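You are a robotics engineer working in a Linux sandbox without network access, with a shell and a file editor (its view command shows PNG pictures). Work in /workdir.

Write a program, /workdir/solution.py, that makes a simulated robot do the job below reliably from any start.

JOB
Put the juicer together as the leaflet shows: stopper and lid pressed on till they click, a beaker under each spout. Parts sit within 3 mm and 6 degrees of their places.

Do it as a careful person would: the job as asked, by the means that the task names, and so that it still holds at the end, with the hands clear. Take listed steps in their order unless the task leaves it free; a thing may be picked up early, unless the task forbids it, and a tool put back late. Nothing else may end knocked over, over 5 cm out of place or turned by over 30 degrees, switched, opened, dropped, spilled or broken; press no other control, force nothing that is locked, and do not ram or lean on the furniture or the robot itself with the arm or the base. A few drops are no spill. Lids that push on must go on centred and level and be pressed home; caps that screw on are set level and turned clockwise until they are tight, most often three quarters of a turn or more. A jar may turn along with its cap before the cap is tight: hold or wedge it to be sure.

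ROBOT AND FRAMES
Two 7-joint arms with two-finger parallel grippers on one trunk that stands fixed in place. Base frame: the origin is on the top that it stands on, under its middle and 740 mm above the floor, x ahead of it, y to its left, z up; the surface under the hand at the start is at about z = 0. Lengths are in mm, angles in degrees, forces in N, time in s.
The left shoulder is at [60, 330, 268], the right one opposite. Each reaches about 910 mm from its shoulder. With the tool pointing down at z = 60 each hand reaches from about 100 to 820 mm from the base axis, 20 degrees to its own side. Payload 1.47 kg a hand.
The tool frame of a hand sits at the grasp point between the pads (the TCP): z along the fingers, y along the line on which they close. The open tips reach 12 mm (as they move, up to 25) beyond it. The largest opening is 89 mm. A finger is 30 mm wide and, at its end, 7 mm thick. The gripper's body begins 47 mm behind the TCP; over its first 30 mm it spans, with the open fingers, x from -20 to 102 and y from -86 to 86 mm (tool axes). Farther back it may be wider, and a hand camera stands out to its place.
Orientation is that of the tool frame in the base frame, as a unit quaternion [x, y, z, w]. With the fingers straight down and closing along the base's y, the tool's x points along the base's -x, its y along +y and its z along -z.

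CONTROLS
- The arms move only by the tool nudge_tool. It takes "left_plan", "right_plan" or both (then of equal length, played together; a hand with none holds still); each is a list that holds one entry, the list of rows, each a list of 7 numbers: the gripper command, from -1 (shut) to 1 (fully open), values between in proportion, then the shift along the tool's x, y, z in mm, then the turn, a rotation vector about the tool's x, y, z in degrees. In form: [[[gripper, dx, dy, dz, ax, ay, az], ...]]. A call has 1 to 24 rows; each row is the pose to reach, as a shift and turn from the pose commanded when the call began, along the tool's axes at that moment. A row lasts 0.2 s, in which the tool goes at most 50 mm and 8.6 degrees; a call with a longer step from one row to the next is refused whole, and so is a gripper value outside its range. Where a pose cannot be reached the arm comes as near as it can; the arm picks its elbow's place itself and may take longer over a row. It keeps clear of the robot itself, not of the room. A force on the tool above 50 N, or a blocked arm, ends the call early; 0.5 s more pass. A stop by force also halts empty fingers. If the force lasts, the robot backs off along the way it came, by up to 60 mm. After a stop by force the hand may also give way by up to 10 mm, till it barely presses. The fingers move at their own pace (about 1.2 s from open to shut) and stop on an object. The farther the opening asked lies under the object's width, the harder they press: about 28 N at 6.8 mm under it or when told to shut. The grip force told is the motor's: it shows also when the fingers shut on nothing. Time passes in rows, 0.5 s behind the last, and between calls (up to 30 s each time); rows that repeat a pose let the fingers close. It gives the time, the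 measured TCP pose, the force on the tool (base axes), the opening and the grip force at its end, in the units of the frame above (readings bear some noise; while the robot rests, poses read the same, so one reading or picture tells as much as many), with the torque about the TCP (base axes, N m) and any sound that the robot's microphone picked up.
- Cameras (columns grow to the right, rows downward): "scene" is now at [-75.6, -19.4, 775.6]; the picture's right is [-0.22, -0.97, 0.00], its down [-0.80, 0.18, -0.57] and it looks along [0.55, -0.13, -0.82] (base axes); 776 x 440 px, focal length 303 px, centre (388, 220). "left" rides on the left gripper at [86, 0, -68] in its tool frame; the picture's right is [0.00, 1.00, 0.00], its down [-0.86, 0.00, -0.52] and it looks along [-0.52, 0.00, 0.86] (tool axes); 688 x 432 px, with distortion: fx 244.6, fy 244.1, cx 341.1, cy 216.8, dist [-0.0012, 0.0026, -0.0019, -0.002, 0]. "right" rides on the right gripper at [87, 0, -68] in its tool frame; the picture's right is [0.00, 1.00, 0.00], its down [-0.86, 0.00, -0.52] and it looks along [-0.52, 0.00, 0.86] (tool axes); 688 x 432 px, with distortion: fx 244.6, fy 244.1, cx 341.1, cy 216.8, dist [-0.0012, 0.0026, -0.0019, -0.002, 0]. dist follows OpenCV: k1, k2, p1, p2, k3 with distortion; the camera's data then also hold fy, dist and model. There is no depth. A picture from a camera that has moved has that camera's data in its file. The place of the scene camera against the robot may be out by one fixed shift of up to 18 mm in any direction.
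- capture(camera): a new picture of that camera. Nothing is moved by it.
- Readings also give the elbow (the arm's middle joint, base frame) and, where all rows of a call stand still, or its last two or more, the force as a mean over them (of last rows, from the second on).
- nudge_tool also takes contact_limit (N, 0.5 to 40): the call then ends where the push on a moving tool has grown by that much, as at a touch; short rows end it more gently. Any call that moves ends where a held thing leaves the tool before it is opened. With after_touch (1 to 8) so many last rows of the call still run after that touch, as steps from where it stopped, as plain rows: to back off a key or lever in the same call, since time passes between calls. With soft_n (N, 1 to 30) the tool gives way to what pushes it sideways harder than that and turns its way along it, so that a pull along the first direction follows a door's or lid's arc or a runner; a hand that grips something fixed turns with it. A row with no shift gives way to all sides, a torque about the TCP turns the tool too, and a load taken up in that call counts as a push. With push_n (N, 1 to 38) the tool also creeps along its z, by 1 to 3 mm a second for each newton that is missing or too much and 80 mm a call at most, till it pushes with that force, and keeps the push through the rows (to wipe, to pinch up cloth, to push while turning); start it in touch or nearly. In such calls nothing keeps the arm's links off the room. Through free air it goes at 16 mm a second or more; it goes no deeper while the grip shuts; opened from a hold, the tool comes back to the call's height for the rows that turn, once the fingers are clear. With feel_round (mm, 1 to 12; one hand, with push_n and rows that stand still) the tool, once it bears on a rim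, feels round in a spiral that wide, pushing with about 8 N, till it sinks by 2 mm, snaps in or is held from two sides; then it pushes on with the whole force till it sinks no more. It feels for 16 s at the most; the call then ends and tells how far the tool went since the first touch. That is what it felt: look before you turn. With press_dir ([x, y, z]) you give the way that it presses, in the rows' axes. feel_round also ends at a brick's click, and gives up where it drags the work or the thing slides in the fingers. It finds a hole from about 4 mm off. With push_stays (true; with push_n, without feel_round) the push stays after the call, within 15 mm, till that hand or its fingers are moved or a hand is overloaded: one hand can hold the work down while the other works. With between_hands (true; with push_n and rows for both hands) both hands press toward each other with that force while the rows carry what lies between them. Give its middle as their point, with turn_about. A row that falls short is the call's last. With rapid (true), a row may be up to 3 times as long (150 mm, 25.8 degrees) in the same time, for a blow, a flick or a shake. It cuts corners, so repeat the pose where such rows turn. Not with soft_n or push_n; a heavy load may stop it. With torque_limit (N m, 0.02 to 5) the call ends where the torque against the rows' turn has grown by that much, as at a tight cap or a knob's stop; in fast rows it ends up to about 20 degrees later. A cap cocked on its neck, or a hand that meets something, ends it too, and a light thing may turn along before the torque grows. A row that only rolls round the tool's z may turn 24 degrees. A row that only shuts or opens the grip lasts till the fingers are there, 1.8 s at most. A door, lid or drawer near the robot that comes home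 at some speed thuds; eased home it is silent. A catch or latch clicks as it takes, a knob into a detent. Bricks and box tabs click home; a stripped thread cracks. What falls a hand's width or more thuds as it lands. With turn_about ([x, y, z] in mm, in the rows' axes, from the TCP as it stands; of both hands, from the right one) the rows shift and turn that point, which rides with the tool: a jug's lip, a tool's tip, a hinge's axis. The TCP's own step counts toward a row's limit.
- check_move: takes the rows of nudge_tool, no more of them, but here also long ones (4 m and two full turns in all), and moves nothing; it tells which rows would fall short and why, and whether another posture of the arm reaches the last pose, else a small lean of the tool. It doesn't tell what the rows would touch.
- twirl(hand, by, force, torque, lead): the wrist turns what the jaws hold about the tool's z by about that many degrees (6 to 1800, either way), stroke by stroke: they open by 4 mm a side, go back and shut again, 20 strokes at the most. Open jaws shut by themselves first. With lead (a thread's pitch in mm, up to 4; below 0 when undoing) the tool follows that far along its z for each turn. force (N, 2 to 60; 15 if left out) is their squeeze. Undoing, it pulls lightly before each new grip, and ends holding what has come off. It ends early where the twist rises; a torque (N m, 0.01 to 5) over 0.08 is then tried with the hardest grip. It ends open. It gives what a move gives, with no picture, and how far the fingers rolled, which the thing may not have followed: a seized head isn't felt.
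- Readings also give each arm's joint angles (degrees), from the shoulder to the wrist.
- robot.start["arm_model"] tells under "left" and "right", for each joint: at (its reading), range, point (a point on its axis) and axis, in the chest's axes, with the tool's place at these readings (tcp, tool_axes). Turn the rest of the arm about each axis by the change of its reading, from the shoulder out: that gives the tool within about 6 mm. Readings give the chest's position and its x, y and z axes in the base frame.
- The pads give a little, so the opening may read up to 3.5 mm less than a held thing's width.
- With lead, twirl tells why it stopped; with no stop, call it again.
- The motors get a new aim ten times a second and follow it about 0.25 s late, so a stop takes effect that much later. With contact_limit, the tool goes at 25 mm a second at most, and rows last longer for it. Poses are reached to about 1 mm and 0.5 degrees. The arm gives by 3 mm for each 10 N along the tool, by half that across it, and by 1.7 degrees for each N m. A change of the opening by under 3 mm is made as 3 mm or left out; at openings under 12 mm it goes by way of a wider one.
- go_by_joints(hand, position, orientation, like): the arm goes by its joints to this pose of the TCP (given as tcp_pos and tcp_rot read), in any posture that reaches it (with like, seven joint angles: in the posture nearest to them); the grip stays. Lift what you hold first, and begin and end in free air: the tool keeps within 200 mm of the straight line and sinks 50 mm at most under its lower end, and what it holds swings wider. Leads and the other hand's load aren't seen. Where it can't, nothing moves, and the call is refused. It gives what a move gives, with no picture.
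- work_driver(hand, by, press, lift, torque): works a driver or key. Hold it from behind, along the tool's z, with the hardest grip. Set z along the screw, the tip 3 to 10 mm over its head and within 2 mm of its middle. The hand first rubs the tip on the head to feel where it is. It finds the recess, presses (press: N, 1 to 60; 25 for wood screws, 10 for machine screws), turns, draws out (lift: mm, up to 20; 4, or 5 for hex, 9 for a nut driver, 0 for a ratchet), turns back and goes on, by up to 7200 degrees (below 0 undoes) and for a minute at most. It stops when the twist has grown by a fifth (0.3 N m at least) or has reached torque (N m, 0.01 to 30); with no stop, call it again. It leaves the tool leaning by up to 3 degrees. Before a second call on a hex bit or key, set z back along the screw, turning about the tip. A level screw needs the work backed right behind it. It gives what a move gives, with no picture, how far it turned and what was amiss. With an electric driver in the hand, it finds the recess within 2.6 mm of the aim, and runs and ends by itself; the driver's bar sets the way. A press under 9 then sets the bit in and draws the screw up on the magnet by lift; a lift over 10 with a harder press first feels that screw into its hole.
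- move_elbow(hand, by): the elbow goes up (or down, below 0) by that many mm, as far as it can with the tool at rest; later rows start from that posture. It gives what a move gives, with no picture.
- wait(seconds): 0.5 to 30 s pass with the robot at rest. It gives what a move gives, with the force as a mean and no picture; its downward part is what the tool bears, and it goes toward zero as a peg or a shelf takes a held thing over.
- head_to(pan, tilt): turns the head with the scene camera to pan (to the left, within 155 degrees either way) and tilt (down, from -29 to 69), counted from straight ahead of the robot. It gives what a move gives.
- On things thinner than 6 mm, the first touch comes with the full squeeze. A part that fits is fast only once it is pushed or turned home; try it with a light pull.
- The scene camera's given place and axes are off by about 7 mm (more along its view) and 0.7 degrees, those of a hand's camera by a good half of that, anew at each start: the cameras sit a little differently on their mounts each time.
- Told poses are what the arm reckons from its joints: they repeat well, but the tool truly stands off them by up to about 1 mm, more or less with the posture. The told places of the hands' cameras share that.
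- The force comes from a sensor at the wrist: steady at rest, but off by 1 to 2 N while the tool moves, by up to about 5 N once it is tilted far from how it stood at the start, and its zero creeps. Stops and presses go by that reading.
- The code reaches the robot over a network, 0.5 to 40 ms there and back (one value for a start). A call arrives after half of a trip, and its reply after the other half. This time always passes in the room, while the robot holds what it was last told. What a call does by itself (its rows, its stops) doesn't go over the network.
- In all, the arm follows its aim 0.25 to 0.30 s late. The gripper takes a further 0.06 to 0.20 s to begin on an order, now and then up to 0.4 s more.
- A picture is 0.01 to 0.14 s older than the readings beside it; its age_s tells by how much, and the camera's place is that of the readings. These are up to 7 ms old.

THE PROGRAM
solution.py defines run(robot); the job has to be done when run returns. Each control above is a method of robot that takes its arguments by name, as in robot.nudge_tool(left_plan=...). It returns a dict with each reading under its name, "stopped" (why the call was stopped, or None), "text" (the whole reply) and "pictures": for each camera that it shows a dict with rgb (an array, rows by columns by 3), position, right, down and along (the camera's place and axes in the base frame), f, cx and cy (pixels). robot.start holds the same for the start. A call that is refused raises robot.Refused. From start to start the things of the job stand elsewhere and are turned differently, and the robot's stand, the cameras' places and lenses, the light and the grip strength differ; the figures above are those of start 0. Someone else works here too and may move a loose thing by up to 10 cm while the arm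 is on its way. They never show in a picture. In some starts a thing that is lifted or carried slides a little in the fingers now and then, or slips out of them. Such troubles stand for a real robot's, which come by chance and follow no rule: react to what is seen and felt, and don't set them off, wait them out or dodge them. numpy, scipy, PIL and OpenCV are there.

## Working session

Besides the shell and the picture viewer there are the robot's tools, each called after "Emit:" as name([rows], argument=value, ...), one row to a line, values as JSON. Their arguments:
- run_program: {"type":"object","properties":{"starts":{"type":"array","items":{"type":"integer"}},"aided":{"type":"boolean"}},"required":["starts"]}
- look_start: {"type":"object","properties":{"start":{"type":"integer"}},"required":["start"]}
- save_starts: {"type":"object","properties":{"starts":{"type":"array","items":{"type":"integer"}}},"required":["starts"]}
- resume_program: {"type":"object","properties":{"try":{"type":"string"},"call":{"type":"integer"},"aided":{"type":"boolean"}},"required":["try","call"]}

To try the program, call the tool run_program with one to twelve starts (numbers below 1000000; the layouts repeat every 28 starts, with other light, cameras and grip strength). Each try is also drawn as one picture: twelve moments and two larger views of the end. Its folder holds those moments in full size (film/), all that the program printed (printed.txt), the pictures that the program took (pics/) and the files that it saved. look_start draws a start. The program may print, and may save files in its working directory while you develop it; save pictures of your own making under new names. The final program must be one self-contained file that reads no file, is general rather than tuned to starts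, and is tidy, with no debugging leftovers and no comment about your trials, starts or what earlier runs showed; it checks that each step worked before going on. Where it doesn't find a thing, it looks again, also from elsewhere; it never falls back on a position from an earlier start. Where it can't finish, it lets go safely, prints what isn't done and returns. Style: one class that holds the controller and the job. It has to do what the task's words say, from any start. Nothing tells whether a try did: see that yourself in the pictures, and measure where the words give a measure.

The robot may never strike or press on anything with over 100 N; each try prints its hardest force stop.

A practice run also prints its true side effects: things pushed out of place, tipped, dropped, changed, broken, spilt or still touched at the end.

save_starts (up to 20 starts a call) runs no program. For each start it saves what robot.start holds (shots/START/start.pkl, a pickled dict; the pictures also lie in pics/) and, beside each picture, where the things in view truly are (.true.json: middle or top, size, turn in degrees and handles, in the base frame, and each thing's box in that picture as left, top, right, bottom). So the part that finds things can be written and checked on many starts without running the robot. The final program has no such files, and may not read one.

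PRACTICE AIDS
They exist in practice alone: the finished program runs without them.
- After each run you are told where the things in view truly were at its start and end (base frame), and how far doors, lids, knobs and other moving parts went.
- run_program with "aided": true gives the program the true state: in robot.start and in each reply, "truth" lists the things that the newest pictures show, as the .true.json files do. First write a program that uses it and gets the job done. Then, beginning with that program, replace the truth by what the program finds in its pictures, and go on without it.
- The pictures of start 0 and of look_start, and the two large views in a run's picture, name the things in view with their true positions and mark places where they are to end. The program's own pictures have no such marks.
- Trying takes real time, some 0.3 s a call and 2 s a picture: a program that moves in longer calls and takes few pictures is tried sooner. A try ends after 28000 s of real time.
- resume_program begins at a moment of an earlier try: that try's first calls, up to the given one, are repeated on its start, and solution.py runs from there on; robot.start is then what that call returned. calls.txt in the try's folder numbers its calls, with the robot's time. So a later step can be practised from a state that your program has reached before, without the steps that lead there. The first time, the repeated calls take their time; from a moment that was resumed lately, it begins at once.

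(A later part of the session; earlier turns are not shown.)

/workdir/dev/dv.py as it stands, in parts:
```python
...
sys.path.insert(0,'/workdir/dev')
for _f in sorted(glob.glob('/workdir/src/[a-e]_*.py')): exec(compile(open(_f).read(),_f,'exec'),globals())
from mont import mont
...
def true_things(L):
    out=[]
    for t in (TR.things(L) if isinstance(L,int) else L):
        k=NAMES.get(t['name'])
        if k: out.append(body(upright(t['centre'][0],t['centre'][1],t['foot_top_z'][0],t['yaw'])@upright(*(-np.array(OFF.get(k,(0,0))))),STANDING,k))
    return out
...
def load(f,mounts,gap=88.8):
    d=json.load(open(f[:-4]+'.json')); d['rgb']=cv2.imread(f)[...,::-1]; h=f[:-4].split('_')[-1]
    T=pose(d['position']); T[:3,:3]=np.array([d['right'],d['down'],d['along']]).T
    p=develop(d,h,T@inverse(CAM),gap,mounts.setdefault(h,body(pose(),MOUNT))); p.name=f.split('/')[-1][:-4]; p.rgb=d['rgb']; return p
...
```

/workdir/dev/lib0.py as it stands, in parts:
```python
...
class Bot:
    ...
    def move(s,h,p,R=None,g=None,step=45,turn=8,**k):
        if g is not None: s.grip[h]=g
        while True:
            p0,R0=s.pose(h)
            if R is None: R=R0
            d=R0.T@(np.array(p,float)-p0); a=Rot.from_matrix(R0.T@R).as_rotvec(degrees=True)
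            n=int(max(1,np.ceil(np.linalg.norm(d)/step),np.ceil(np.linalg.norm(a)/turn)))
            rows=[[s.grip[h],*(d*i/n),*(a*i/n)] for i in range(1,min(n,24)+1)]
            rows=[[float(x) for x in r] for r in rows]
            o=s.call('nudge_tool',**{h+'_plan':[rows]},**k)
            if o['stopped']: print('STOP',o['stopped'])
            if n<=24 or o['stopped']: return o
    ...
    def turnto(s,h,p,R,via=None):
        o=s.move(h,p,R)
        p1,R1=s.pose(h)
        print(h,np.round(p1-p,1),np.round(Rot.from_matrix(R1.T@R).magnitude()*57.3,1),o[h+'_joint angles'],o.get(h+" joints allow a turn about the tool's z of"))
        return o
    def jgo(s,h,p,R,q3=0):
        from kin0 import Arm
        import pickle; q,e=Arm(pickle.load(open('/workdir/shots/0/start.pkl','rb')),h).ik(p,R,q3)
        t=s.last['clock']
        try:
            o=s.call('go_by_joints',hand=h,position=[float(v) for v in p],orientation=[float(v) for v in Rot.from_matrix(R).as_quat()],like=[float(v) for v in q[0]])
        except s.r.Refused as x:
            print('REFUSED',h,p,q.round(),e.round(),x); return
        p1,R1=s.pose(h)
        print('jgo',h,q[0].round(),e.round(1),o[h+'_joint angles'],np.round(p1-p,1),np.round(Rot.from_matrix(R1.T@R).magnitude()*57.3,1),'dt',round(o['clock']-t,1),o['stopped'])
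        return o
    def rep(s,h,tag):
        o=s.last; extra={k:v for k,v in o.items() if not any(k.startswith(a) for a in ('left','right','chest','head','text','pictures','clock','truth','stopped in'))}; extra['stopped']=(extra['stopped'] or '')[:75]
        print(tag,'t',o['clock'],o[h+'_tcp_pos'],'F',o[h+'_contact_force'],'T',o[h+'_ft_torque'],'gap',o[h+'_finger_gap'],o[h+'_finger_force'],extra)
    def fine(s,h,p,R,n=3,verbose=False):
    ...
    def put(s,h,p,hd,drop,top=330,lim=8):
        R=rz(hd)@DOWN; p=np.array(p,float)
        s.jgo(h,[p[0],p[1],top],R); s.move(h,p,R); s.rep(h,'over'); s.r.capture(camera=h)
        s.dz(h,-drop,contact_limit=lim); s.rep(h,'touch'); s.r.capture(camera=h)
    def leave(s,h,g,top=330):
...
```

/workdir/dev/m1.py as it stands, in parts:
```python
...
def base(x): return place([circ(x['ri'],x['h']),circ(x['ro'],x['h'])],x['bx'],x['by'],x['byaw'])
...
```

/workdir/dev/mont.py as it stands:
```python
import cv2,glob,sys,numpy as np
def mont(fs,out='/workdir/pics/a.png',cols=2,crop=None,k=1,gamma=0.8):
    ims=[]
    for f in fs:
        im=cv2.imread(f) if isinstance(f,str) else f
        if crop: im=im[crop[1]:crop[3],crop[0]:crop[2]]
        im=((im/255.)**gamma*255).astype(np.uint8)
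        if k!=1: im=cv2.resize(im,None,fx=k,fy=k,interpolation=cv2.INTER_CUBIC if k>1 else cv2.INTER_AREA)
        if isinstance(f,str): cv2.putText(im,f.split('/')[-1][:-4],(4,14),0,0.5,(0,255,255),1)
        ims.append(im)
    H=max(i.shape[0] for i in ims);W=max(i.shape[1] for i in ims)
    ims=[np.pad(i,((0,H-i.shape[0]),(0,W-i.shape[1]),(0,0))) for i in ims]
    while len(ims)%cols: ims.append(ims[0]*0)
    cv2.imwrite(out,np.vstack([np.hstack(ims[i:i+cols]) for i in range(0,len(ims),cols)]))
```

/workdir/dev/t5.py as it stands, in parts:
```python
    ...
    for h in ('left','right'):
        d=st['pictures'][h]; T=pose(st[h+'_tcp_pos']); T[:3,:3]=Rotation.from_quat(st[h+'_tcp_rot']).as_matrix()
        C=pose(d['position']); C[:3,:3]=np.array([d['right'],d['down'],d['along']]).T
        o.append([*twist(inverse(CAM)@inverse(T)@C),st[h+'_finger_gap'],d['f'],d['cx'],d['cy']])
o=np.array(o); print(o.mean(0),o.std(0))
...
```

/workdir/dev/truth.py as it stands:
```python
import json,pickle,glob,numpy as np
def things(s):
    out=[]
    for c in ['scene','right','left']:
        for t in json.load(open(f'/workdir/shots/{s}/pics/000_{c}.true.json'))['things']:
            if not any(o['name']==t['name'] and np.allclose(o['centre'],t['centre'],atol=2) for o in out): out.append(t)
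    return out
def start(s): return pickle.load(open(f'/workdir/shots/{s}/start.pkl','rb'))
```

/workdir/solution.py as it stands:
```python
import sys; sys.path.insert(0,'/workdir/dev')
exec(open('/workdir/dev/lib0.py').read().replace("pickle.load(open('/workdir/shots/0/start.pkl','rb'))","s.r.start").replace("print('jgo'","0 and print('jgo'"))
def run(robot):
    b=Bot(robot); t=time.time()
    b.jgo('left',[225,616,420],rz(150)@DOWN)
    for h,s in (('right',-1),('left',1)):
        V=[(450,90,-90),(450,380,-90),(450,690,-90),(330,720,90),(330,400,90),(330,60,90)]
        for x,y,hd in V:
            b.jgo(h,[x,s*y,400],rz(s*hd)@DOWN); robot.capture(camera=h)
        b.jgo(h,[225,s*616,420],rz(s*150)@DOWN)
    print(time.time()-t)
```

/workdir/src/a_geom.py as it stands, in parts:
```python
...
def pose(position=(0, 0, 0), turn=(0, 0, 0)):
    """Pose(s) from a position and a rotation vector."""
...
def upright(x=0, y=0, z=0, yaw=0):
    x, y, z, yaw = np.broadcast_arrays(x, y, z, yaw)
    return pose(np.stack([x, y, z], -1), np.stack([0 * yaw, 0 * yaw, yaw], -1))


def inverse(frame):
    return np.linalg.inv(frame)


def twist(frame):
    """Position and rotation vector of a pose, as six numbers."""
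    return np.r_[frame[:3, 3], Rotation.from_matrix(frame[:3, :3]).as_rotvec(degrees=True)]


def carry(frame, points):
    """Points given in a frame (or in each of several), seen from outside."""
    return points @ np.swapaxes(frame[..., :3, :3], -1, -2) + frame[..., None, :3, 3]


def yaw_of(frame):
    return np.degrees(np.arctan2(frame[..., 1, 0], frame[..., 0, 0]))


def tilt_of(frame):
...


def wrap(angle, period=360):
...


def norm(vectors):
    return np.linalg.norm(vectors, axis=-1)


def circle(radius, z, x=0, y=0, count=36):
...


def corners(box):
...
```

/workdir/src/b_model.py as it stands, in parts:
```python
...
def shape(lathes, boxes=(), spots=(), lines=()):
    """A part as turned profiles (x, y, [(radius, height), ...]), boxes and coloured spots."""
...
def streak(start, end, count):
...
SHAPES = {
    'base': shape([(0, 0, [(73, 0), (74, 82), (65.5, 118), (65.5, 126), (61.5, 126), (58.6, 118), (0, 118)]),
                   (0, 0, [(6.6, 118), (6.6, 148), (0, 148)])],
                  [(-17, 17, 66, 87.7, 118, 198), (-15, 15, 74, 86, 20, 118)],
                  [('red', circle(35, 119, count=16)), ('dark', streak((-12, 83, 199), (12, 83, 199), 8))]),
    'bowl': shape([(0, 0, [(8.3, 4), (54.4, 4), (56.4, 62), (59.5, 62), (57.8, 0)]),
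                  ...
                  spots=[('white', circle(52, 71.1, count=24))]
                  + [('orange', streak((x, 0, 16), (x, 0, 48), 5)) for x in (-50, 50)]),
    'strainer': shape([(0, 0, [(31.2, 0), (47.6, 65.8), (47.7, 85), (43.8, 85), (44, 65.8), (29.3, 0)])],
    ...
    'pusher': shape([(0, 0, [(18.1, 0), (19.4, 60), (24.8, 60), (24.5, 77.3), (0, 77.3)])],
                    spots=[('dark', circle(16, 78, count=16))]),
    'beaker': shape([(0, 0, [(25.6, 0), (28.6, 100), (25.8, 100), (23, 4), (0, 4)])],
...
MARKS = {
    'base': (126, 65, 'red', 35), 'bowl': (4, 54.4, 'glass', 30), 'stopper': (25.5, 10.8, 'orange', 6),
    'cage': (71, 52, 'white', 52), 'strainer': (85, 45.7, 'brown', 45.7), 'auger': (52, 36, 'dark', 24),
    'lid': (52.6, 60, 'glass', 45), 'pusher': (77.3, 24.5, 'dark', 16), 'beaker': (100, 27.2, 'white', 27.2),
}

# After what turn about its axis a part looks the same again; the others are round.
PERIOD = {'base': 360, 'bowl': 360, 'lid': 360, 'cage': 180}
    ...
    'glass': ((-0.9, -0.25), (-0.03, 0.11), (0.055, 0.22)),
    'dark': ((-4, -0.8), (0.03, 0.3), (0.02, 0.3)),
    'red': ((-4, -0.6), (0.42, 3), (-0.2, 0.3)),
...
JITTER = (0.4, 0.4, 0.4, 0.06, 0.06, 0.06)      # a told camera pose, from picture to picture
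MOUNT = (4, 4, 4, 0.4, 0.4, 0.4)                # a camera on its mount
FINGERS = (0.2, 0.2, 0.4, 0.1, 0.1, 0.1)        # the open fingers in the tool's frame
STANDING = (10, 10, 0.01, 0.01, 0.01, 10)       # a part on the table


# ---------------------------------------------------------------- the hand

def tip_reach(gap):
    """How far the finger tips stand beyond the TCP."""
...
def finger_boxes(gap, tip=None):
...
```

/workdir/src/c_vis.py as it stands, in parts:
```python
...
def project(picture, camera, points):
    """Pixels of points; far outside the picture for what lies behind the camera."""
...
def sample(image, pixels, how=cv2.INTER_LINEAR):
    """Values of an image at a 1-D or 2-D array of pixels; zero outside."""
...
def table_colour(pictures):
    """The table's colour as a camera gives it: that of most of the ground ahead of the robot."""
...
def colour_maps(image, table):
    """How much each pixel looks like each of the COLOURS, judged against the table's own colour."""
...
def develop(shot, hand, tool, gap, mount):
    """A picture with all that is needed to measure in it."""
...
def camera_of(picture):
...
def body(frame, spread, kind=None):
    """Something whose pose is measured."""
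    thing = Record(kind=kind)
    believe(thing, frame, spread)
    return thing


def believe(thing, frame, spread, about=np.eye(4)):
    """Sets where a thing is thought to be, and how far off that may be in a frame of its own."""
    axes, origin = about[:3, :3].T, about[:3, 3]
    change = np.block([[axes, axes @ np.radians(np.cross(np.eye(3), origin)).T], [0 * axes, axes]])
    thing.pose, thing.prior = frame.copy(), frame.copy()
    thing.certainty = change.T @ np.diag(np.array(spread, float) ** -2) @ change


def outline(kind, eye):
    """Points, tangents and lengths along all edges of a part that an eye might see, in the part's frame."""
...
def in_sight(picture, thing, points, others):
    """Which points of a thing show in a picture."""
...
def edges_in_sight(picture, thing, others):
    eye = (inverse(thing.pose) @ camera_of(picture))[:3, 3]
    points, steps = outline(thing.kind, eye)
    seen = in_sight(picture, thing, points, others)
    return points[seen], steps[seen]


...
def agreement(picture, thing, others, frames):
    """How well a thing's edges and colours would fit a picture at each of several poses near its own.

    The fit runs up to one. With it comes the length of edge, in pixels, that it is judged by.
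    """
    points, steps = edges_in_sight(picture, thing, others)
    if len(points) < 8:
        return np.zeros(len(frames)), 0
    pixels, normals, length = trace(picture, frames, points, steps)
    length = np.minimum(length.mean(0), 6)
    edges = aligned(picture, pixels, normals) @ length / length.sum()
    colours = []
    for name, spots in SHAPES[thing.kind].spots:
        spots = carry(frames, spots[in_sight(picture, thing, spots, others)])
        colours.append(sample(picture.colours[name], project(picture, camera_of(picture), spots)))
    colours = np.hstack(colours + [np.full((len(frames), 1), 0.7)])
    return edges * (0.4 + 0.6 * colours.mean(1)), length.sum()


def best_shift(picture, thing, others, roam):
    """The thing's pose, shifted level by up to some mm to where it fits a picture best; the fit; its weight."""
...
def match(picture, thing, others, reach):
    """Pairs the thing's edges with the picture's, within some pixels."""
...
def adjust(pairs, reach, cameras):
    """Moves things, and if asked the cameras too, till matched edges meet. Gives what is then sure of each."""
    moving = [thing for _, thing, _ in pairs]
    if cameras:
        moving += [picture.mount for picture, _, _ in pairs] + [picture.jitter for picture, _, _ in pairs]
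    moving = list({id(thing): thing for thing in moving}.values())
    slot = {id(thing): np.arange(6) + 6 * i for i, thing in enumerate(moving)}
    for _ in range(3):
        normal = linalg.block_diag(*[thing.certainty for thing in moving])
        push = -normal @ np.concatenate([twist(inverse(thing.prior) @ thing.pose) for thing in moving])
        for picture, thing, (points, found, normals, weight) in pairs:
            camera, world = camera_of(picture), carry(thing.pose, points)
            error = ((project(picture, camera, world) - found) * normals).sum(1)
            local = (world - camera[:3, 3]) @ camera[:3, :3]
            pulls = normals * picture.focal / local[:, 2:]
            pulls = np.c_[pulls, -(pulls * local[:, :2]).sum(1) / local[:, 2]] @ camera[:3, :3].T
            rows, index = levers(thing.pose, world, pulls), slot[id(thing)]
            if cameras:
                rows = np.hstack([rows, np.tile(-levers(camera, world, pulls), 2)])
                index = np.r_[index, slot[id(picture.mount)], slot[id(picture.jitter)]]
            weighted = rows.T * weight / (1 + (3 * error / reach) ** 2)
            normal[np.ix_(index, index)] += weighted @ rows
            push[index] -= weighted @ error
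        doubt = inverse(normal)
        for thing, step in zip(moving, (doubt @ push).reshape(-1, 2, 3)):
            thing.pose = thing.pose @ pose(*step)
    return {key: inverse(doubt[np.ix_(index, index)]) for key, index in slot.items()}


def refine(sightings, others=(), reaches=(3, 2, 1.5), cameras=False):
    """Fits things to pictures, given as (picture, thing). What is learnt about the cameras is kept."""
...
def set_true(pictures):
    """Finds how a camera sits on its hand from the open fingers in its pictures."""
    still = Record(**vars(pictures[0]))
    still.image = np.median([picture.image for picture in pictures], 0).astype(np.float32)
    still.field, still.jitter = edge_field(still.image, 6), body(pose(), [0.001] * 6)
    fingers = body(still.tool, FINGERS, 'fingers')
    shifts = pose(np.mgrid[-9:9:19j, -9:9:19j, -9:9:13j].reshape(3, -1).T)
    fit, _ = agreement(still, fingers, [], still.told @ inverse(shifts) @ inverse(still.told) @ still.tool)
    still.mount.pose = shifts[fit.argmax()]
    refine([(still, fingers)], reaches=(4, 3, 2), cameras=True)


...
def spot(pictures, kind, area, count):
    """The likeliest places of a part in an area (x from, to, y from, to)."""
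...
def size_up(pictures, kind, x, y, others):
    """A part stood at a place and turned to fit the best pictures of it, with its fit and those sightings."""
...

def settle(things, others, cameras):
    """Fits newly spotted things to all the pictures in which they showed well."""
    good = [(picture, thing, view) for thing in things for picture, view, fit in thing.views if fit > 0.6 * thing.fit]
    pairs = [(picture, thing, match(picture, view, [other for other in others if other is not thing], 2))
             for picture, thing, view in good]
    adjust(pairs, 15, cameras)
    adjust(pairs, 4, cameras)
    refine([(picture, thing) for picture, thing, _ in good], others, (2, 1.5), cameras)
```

```bash
cd /workdir && python3 - <<'EOF'
s=open('src/b_model.py').read()
s=s.replace("""                  + [('orange', streak((x, 0, 16), (x, 0, 48), 5)) for x in (-50, 50)]),""","""                  + [('orange', streak((x, 0, 16), (x, 0, 48), 5)) for x in (-50, 50)],
                  lines=[carry(upright(yaw=yaw), np.array([(50, y, 12), (50, y, 52)]))
                         for yaw in range(0, 360, 60) for y in (-3.5, 3.5)]),""")
s=s.replace("spots=[('dark', circle(16, 78, count=16))]),","spots=[('dark', circle(r, z, count=12)) for r, z in ((20, 78), (25, 68), (19.5, 25))]),")
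s=s.replace("MOUNT = (4, 4, 4,","MOUNT = (5, 5, 5,")
open('src/b_model.py','w').write(s)
s=open('src/c_vis.py').read()
s=s.replace("shifts = pose(np.mgrid[-9:9:19j, -9:9:19j, -9:9:13j].reshape(3, -1).T)","shifts = pose(np.mgrid[-12:12:25j, -12:12:25j, -16:16:17j].reshape(3, -1).T)")
a=s.index("def settle")
s=s[:a]+'''def settle(things, others, cameras):
    """Fits newly spotted things to all the pictures in which they showed well, and judges each anew."""
    good = [(picture, thing, view) for thing in things for picture, view, fit in thing.views if fit >= 0.6 * thing.fit]
    if good:
        pairs = [(picture, thing, match(picture, view, [other for other in others if other is not thing], 2))
                 for picture, thing, view in good]
        adjust(pairs, 15, cameras)
        adjust(pairs, 4, cameras)
        refine([(picture, thing) for picture, thing, _ in good], others, (2, 1.5), cameras)
    for thing in things:
        thing.fit = fit_of([picture for picture, _, _ in thing.views], thing, others)


def fit_of(pictures, thing, others):
    """How well a thing fits pictures where it now stands; those that show much of it count most."""
    total, weights = 0, 1e-6
    for picture in pictures:
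        fit, weight = agreement(picture, thing, others, thing.pose[None])
        total, weights = total + fit[0] * weight ** 2, weights + weight ** 2
    return total / weights


def map_clutter(pictures, things):
    """The height of whatever else stands about, cell by cell, and the x at which the table meets the wall.

    Room is free where a camera saw the bare table through it.
    """
    grid = np.moveaxis(np.mgrid[GROUND], 0, -1)
    heights = np.full(grid.shape[:2], float(CLUTTER_TOP))
    for picture in pictures:
        camera = camera_of(picture)
        bare = cv2.erode(cv2.medianBlur(picture.colours['table'], 3) * picture.free, np.ones((3, 3)))
        for z in range(0, CLUTTER_TOP, 10):
            points = np.dstack([grid, np.full(heights.shape, z)])
            near = norm(grid - camera[:2, 3]) < 1.6 * (camera[2, 3] - z)
            heights[near & (heights > z) & (sample(bare, project(picture, camera, points)) > 0.5)] = z
    wall = grid[(heights == 0).sum(1) >= 10, 0, 0].max()
    for thing in things:
        top = max(ring[3] for ring in SHAPES[thing.kind].rings) + 40 + 20 * (thing.kind == 'base')
        points = np.dstack([grid, np.minimum(heights, top) / 2]).reshape(-1, 3)
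        own = distances(points, [thing]).min(0).reshape(heights.shape) < 22
        heights[own & (heights < top)] = 0
    heights = ndimage.median_filter(heights, 3)
    return heights, wall

'''
open('src/c_vis.py','w').write(s)
s=open('src/b_model.py').read()
s=s.replace("# After what turn about","""# What a hand has to keep clear of: tubes (x, y, inner and outer radius, z from, to) and boxes.
SOLIDS = {
    'base': ([(0, 0, 0, 74, 0, 92), (0, 0, 0, 71, 92, 108), (0, 0, 0, 67, 108, 126), (0, 0, 0, 7, 126, 148)],
             [(-17, 17, 66, 88, 20, 198), (-20, 20, -79, -70, 25, 60)]),
    'bowl': ([(0, 0, 55.5, 59.5, 0, 62), (0, 0, 0, 58, 0, 4), (87, 0, 0, 10.5, 27, 40)],
             [(-4.5, 4.5, 59, 75.5, 8, 55), (-105, -59, -15, 15, 9, 31), (59, 107, -9.5, 9.5, 8.5, 27.5)]),
    'stopper': ([(0, 0, 0, 11, 0, 26)], []),
    'cage': ([(0, 0, 49.5, 53.6, 0, 71)], []),
    'strainer': ([(0, 0, 43.8, 47.7, 50, 85), (0, 0, 0, 43, 0, 50)], []),
    'auger': ([(0, 0, 0, 9, 70, 98), (0, 0, 0, 24, 60, 70), (0, 0, 0, 37, 0, 60)], []),
    'lid': ([(0, -28, 0, 23.2, 52, 115), (0, 0, 0, 63, 0, 52.6)], [(-4.5, 4.5, 60, 76, 0, 22)]),
    'pusher': ([(0, 0, 0, 25, 60, 78), (0, 0, 0, 19.5, 0, 60)], []),
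    'beaker': ([(0, 0, 25.6, 28.6, 0, 100)], []),
}

# The map of the table: its cells, and the height taken for what cannot be seen past.
GROUND = np.s_[-150:800:10, -1250:1000:10]
CLUTTER_TOP = 280

# After what turn about""")
s+='''

def distances(points, things):
    """Distance of points from each solid of some things; below zero inside."""
    result = []
    for thing in things:
        tubes, boxes = SOLIDS[thing.kind]
        x, y, z = carry(inverse(thing.pose), points).T.astype(np.float32)
        gaps = [[np.maximum(np.hypot(x - cx, y - cy) - outer, inner - np.hypot(x - cx, y - cy) if inner else -99),
                 np.maximum(z0 - z, z - z1)] for cx, cy, inner, outer, z0, z1 in tubes]
        gaps += [[np.maximum(low - v, v - high) for v, low, high in zip((x, y, z), box[::2], box[1::2])]
                 for box in boxes]
        result.append(np.min([np.sqrt(sum(np.maximum(g, 0) ** 2 for g in gap)) + np.minimum(np.max(gap, 0), 0)
                              for gap in gaps], 0))
    return np.array(result)
'''
open('src/b_model.py','w').write(s)
EOF
cat > dev/t7.py <<'EOF'
from dv import *
ims=[];ov=[]
for s in (31,35,36,41,47,55):
    ps,F,M=pickle.load(open(f'/tmp/sv{s}.pkl','rb')); t0=time.time()
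    H,wall=map_clutter(ps,F); print(s,wall,time.time()-t0)
    im=cv2.applyColorMap((H[::-1,::-1]/280*255).astype(np.uint8),cv2.COLORMAP_JET); im[H[::-1,::-1]==0]=255; im=cv2.resize(im,None,fx=4,fy=4,interpolation=0)
    for t in F: cv2.circle(im,(int((995-t.pose[1,3])*.4),int((795-t.pose[0,3])*.4)),int(max(q[3] for q in SOLIDS[t.kind][0])*.4),(0,0,0),1)
    ims.append(im)
    o=[]
    for k in ('pusher','beaker','cage','auger'):
        C=[size_up(ps,k,x,y,[]) for x,y in spot(ps,k,(-60,740,-1150,800),4)]
        for c in C: f=c.fit; settle([c],[],False); o.append(f'{k[:3]} {f:.2f}>{c.fit:.2f}'+(f' yaw {wrap(yaw_of(c.pose)-[yaw_of(t.pose) for t in true_things(s%28) if t.kind==k][0],180):.1f}' if k=='cage' and f>.5 else ''))
    print(*o,sep=', ')
mont(ims,cols=2,gamma=1)
EOF
cd dev; python3 t7.py
```

```text
31 690 0.5802924633026123
pus 0.51>0.50, pus 0.38>0.27, pus 0.34>0.22, pus 0.29>0.26, bea 0.80>0.80, bea 0.80>0.79, bea 0.22>0.17, bea 0.26>0.25, cag 0.69>0.69 yaw -59.7, cag 0.15>0.09, aug 0.67>0.65, aug 0.26>0.23, aug 0.30>0.25, aug 0.21>0.17
35 740 0.3624732494354248
pus 0.64>0.61, pus 0.35>0.18, pus 0.47>0.38, pus 0.53>0.37, bea 0.80>0.80, bea 0.63>0.60, bea 0.25>0.20, bea 0.20>0.18, cag 0.74>0.73 yaw -0.2, cag 0.27>0.25, cag 0.29>0.26, cag 0.27>0.24, aug 0.71>0.68, aug 0.26>0.22, aug 0.30>0.25, aug 0.26>0.21
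36 740 0.48925280570983887
pus 0.53>0.52, pus 0.32>0.19, pus 0.27>0.16, pus 0.31>0.22, bea 0.82>0.81, bea 0.78>0.77, bea 0.43>0.35, bea 0.42>0.35, cag 0.60>0.60 yaw -0.1, cag 0.23>0.20, cag 0.18>0.17, cag 0.11>0.09, aug 0.73>0.72, aug 0.27>0.19, aug 0.27>0.18, aug 0.24>0.19
41 690 0.3604898452758789
pus 0.52>0.52, pus 0.38>0.25, pus 0.30>0.20, pus 0.29>0.22, bea 0.83>0.83, bea 0.84>0.83, bea 0.22>0.14, bea 0.21>0.12, cag 0.69>0.69 yaw 0.7, cag 0.17>0.13, cag 0.09>0.05, cag 0.11>0.09, aug 0.70>0.69, aug 0.23>0.15
47 740 0.5224945545196533
pus 0.54>0.52, pus 0.32>0.23, pus 0.30>0.23, pus 0.21>0.20, bea 0.82>0.81, bea 0.76>0.75, bea 0.30>0.16, bea 0.23>0.23, cag 0.69>0.69 yaw -0.1, cag 0.14>0.12, cag 0.09>0.03, cag 0.15>0.10, aug 0.66>0.66, aug 0.23>0.20, aug 0.27>0.23, aug 0.19>0.15
55 740 0.3614501953125
pus 0.63>0.59, pus 0.42>0.30, pus 0.33>0.19, pus 0.32>0.25, bea 0.85>0.84, bea 0.75>0.72, bea 0.28>0.25, bea 0.26>0.14, cag 0.61>0.60 yaw -0.4, cag 0.08>0.07, cag 0.14>0.10, cag 0.12>0.08, aug 0.67>0.65, aug 0.24>0.21, aug 0.25>0.21, aug 0.16>0.12
```

View /workdir/pics/a.png

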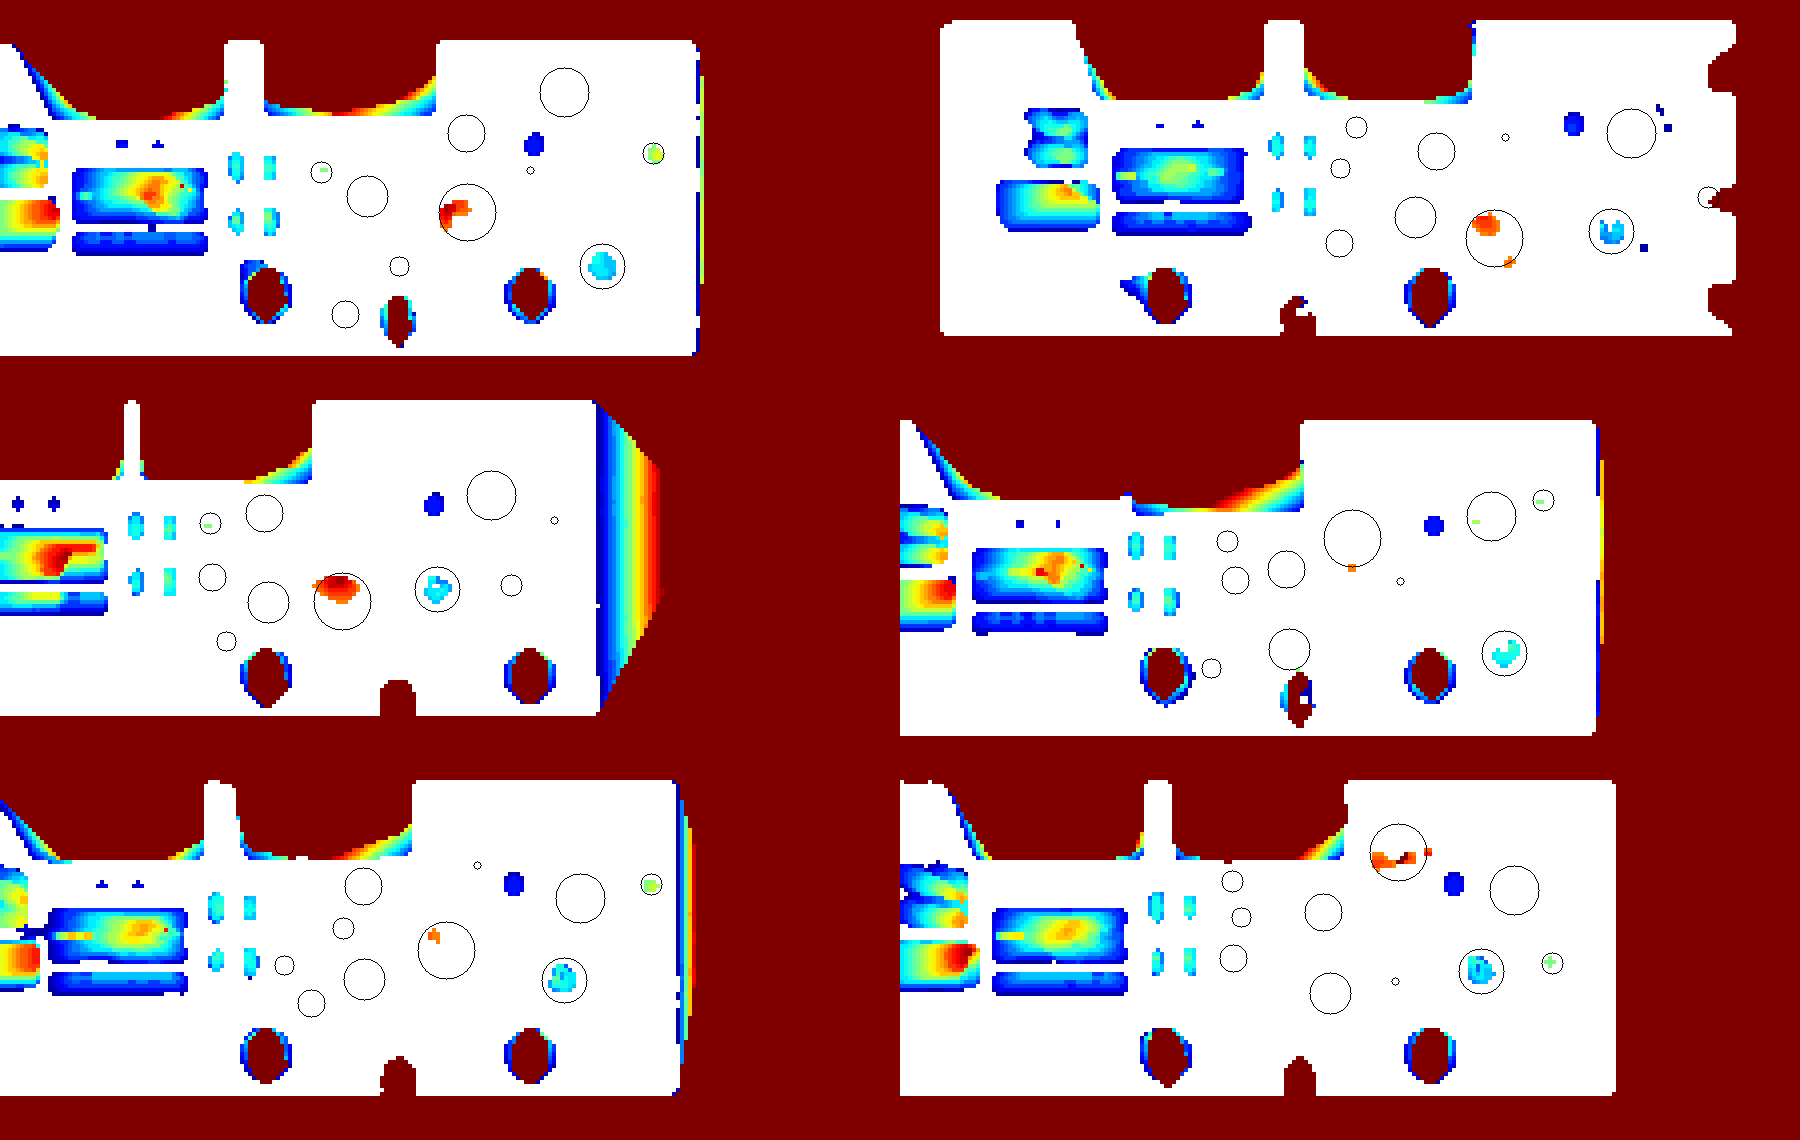

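```bash
cd /workdir && python3 - <<'EOF'
s=open('src/b_model.py').read()
s=s.replace("'dark': ((-4, -0.8), (0.03, 0.3), (0.02, 0.3)),","'dark': ((-4, -0.75), (-0.04, 0.3), (-0.06, 0.3)),")
s=s.replace("streak((x, 0, 16), (x, 0, 48), 5)","streak((x, 0, 14), (x, 0, 50), 12)")
s=s.replace("""    'beaker': ([(0, 0, 25.6, 28.6, 0, 100)], []),
""","""    'beaker': ([(0, 0, 25.6, 28.6, 0, 100)], []),
    'column': ([(0, 0, 0, 64, 0, 20), (0, 0, 0, 50, 20, 210)], []),
    'post': ([(0, 0, 0, 47, 0, 105), (0, 0, 0, 26, 105, 800)], []),
""")
s=s.replace("# The map of the table","""# How a part is taken: the middle of the grip, how deep the tips go, the radii of pinches at a rim (0 is a grip
# across), the width between the pads, the openings to come and to leave with, and the leans allowed.
GRIPS = {
    'bowl': Record(at=(0, 0, 52), depth=20, radii=(-56.7, 56.7), width=5.5, come=24, leave=17, leans=(0, -15, 15)),
    'stopper': Record(at=(0, 0, 19), depth=13, radii=(0,), width=21.5, come=40, leave=31, leans=(0, -15, 15, -30, 30)),
    'cage': Record(at=(0, 0, 66), depth=10, radii=(-50.7, 50.7), width=6, come=22, leave=16, leans=(0, -10, 10)),
    'strainer': Record(at=(0, 0, 79.5), depth=11, radii=(-44.4, 44.4), width=6, come=22, leave=16, leans=(0, -8, 8)),
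    'auger': Record(at=(0, 0, 88), depth=19, radii=(0,), width=18, come=38, leave=30, leans=(0, -15, 15, -30, 30)),
    'lid': Record(at=(0, -28, 100), depth=30, radii=(0,), width=47, come=68, leave=60, leans=(0, -15, 15, -30, 30)),
    'pusher': Record(at=(0, 0, 69.5), depth=16, radii=(0,), width=49, come=68, leave=62,
                     leans=(0, -15, 15, -30, 30, -45, 45)),
    'beaker': Record(at=(0, 0, 89), depth=22, radii=(0,), width=56, come=74, leave=68,
                     leans=(0, -15, 15, -30, 30, -45, 45, -60, 60)),
}

# The leaflet's steps: the part, what it sits on and where, and from how high above that it goes down.
STEPS = (
    ('bowl', 'base', (0, 0, 118), 97), ('stopper', 'bowl', (87, 0, 30), 45), ('cage', 'bowl', (0, 0, 5), 80),
    ('strainer', 'bowl', (0, 0, 5.3), 92), ('auger', 'base', (0, 0, 123), 105), ('lid', 'bowl', (0, 0, 57.5), 63),
    ('pusher', 'lid', (0, -28, 54.5), 78), ('beaker', 'base', (112.7, 0, 0), 0), ('beaker', 'base', (-112.7, 0, 0), 0),
)
SNAP_TRAVEL = {'stopper': 3, 'lid': 4}          # how far above home a part rests before it clicks

# The map of the table""")
s=s.replace("STANDING = (10, 10, 0.01, 0.01, 0.01, 10)       # a part on the table","""STANDING = (10, 10, 0.01, 0.01, 0.01, 10)       # a part on the table
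KNOWN = (1, 1, 0.01, 0.01, 0.01, 1)             # a part that was measured before
SEATED = (2, 2, 2, 1.5, 1.5, 3)                 # a part that was just let go
GRIPPED = (0.8, 0.5, 0.8, 0.7, 0.8, 1)          # a part in the fingers, about the middle of the grip
SLID = (4, 0.6, 4, 1.5, 5, 4)                   # the same after it has slid""")
a=s.index("\n\ndef distances"); d=s[a:]; s=s[:a]
s=s.replace("\n\n# ---------------------------------------------------------------- the hand",d+"\n\n# ---------------------------------------------------------------- the hand")
s=s.rstrip()+'''


def box_points(box, spacing):
    """Points all over a box's faces."""
    axes = [np.linspace(low, high, int(np.ceil((high - low) / spacing)) + 1) for low, high in zip(box[::2], box[1::2])]
    points = np.stack(np.meshgrid(*axes), -1).reshape(-1, 3)
    return points[((points == box[::2]) | (points == box[1::2])).any(1)]


def hand_points(gap, tip=None, spacing=15):
    """Points all over the fingers, the gripper's body, the camera and its bracket, in the tool's frame."""
    housing = [(-22, 22, -54, 54, -75, -46), (-38, 38, -50, 50, -150, -75), (-60, -38, -19, 19, -118, -75),
               (76, 112, -23, 23, -100, -60), (38, 100, -20, 20, -150, -100)]
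    return np.vstack([box_points(box, spacing) for box in finger_boxes(gap, tip)]
                     + [box_points(box, 1.3 * spacing) for box in housing])


def part_points(kind):
    """Points round the outside of a part."""
    tubes, boxes = SOLIDS[kind]
    return np.vstack([circle(outer, z, x, y, 16) for x, y, _, outer, z0, z1 in tubes for z in np.linspace(z0, z1, 3)]
                     + [corners(box) for box in boxes])


def tool_pose(position, heading, lean=0):
    """The tool pointing down with its camera looking along a heading; a lean above zero lifts the camera."""
    lean = np.multiply.outer(lean, (0, 1, 0))
    return pose(position) @ upright(yaw=heading) @ pose(turn=lean) @ pose(turn=(0, 180, 0))


def grasps(kind):
    """Tool poses in a part's frame, by lean, radius and heading; and the middle of the grip for each."""
    grip = GRIPS[kind]
    lean, radius, heading = np.meshgrid(grip.leans, grip.radii, HEADINGS, indexing='ij')
    pinch = pose(grip.at) @ upright(yaw=heading) @ upright(y=radius)
    return pinch @ tool_pose((0, 0, 0), 0, lean) @ upright(z=grip.depth / 2 - tip_reach(grip.width)), pinch


# ---------------------------------------------------------------- the arms

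def read_arm(start, hand):
    model = start['arm_model'][hand]
    chest = pose(start['chest position'])
    chest[:3, :3] = np.transpose(start['chest axes'])
    tool = pose(model['tcp'])
    tool[:3, :3] = Rotation.from_matrix(np.transpose(model['tool_axes'])).as_matrix()
    axes = np.array(model['axis']) @ chest[:3, :3].T
    return Record(at=np.array(model['at']), limits=np.array(model['range']), tool=chest @ tool,
                  points=carry(chest, np.array(model['point'])), axes=axes / norm(axes)[:, None])


def forward(arm, joints):
    """For rows of joint angles: the tool's pose, and a point and the axis of each joint."""
    frame, points, axes = np.tile(np.eye(4), (len(joints), 1, 1)), [], []
    for point, axis, angle in zip(arm.points, arm.axes, (joints - arm.at).T):
        points.append(carry(frame, point[None])[:, 0])
        axes.append(frame[:, :3, :3] @ axis)
        frame = frame @ pose(point, angle[:, None] * axis) @ pose(-point)
    return frame @ arm.tool, np.stack(points, 1), np.stack(axes, 1)


def solve(arm, targets):
    """Joint angles that reach tool poses with the elbow straight up, and by how much they miss."""
    wrist = targets[:, :3, 3] - WRIST * targets[:, :3, 2] - arm.points[0]
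    bearing = np.degrees(np.arctan2(wrist[:, 1], wrist[:, 0]))
    heading = np.degrees(np.arctan2(targets[:, 1, 1], targets[:, 0, 1])) - 90
    joints = np.tile([0, 0, 0, 100, 0, 80, 0.], (len(targets), 1))
    sense = np.sign(arm.axes[0, 2])
    joints[:, 0], joints[:, 6] = sense * bearing, wrap(sense * (bearing - heading) + 180)
    free = [0, 1, 3, 4, 5, 6]
    for _ in range(16):
        tool, points, axes = forward(arm, joints)
        turn = Rotation.from_matrix(targets[:, :3, :3] @ np.swapaxes(tool[:, :3, :3], 1, 2)).as_rotvec()
        error = np.c_[targets[:, :3, 3] - tool[:, :3, 3], 200 * turn]
        effect = np.concatenate([np.cross(axes, tool[:, None, :3, 3] - points), 200 * axes], 2)[:, free]
        step = np.degrees(np.linalg.solve(effect @ np.swapaxes(effect, 1, 2) + 100 * np.eye(6),
                                          effect @ error[..., None])[..., 0])
        joints[:, free] += step / np.maximum(1, abs(step).max(1) / 25)[:, None]
    joints[:, 6] = wrap(joints[:, 6])
    return joints, norm(error)


def strain(arm, joints, miss):
    """A cost for postures that are out of reach or near a joint's end."""
    room = np.minimum(joints - arm.limits[:, 0], arm.limits[:, 1] - joints) - JOINT_MARGINS
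    return UNFIT * ((miss > 1) | (room < 0).any(1)) + 3 * (np.maximum(1 - room / 15, 0) ** 2).sum(1)


def link_spheres(arm, joints):
    """Centres of the spheres, of LINK_RADII, that stand for an arm from shoulder to flange."""
    tool, points, axes = forward(arm, joints)
    shoulder, upper, elbow, wrist = points[:, 1], points[:, 2], points[:, 3], points[:, 4]
    centres = [shoulder + side * axes[:, 1] for side in (-40, 40)]
    centres += [shoulder + share * (upper - shoulder) for share in (0.3, 0.55, 0.8)] + [elbow]
    centres += [wrist - back * axes[:, 4] for back in (300, 240, 180, 120, 60, 0)]
    centres += [tool[:, :3, 3] - back * tool[:, :3, 2] for back in (WRIST, 205, 165)]
    return np.stack(centres, 1)

'''
s=s.replace("\n\ndef distances","""
HANDS = {'right': -1, 'left': 1}                # and the side that each is on
HEADINGS = np.arange(0, 360, 15)
WRIST = 247                                     # behind the TCP
JOINT_MARGINS = np.array([5, 5, 5, 4, 20, 6, 22])
LINK_RADII = np.array([56] * 2 + [54] * 3 + [68] + [52] * 2 + [44] * 3 + [52] + [50, 45, 42])
UNFIT = 100                                     # the cost of what cannot be done


def distances""",1).replace("after it has slid\n\n\nHANDS","after it has slid\n\nHANDS")
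open('src/b_model.py','w').write(s)

s=open('src/c_vis.py').read()
s=s.replace("""    thing = Record(kind=kind)
    believe(thing, frame, spread)
    return thing
""","""    thing = Record(kind=kind, pose=frame, riders=[])
    believe(thing, frame, spread)
    return thing


def put(thing, frame):
    \"\"\"Moves a thing in thought, with all that rides on it.\"\"\"
    for rider in thing.riders:
        rider.pose = frame @ inverse(thing.pose) @ rider.pose
    thing.pose = frame.copy()
""")
s=s.replace("    thing.pose, thing.prior = frame.copy(), frame.copy()\n","    put(thing, frame)\n    thing.prior = thing.pose\n")
s=s.replace("            thing.pose = thing.pose @ pose(*step)","            put(thing, thing.pose @ pose(*step))")
s=s.replace("""    eye = (inverse(thing.pose) @ camera_of(picture))[:3, 3]
    points, steps = outline(thing.kind, eye)
    seen = in_sight(picture, thing, points, others)
    return points[seen], steps[seen]
""","""    \"\"\"The edge pieces of a thing and its riders that show in a picture, in the thing's frame.\"\"\"
    pieces = []
    for member in [thing] + thing.riders:
        points, steps = outline(member.kind, (inverse(member.pose) @ camera_of(picture))[:3, 3])
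        seen, place = in_sight(picture, member, points, others), inverse(thing.pose) @ member.pose
        pieces.append((carry(place, points[seen]), steps[seen] @ place[:3, :3].T))
    return tuple(np.vstack(column) for column in zip(*pieces))
""")
s=s.replace("    for name, spots in SHAPES[thing.kind].spots:\n        spots = carry(frames","    for name, spots in SHAPES[thing.kind].spots if thing.pose[2, 3] < 1 and not thing.riders else ():\n        spots = carry(frames")
s=s.replace("np.full((len(frames), 1), 0.7)","np.ones((len(frames), 1))")
a=s.index("def map_clutter")
s=s[:a]+'''def carve(heights, picture):
    """Lowers a map of how high things may stand to where a camera saw the bare table past them."""
    grid, camera = np.moveaxis(np.mgrid[GROUND], 0, -1), camera_of(picture)
    bare = cv2.erode(cv2.medianBlur(picture.colours['table'], 3) * picture.free, np.ones((3, 3)))
    for z in range(0, CLUTTER_TOP, 10):
        near = norm(grid - camera[:2, 3]) < 1.6 * (camera[2, 3] - z)
        pixels = project(picture, camera, np.dstack([grid, np.full(heights.shape, z)]))
        heights[near & (heights > z) & (sample(bare, pixels) > 0.5)] = z


def clutter_room(heights, things):
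    """Clears known things off the map; gives the distance from what is left on a grid of 10 mm."""
    grid = np.mgrid[GROUND].reshape(2, -1).T
    for thing in things:
        near = np.min([distances(np.c_[grid, np.full(len(grid), z)], [thing])[0] for z in (5, 25, 55)], 0)
        near = ndimage.binary_fill_holes(near.reshape(heights.shape) < 20)
        heights[near] = 0
    tops = ndimage.grey_dilation(ndimage.median_filter(heights, 3), 3)
    tops = np.where(tops > 0, np.minimum(tops + 20, CLUTTER_TOP), -1)
    return (ndimage.distance_transform_edt(np.arange(0, 400, 10) > tops[..., None]) * 10).astype(np.float32)

'''
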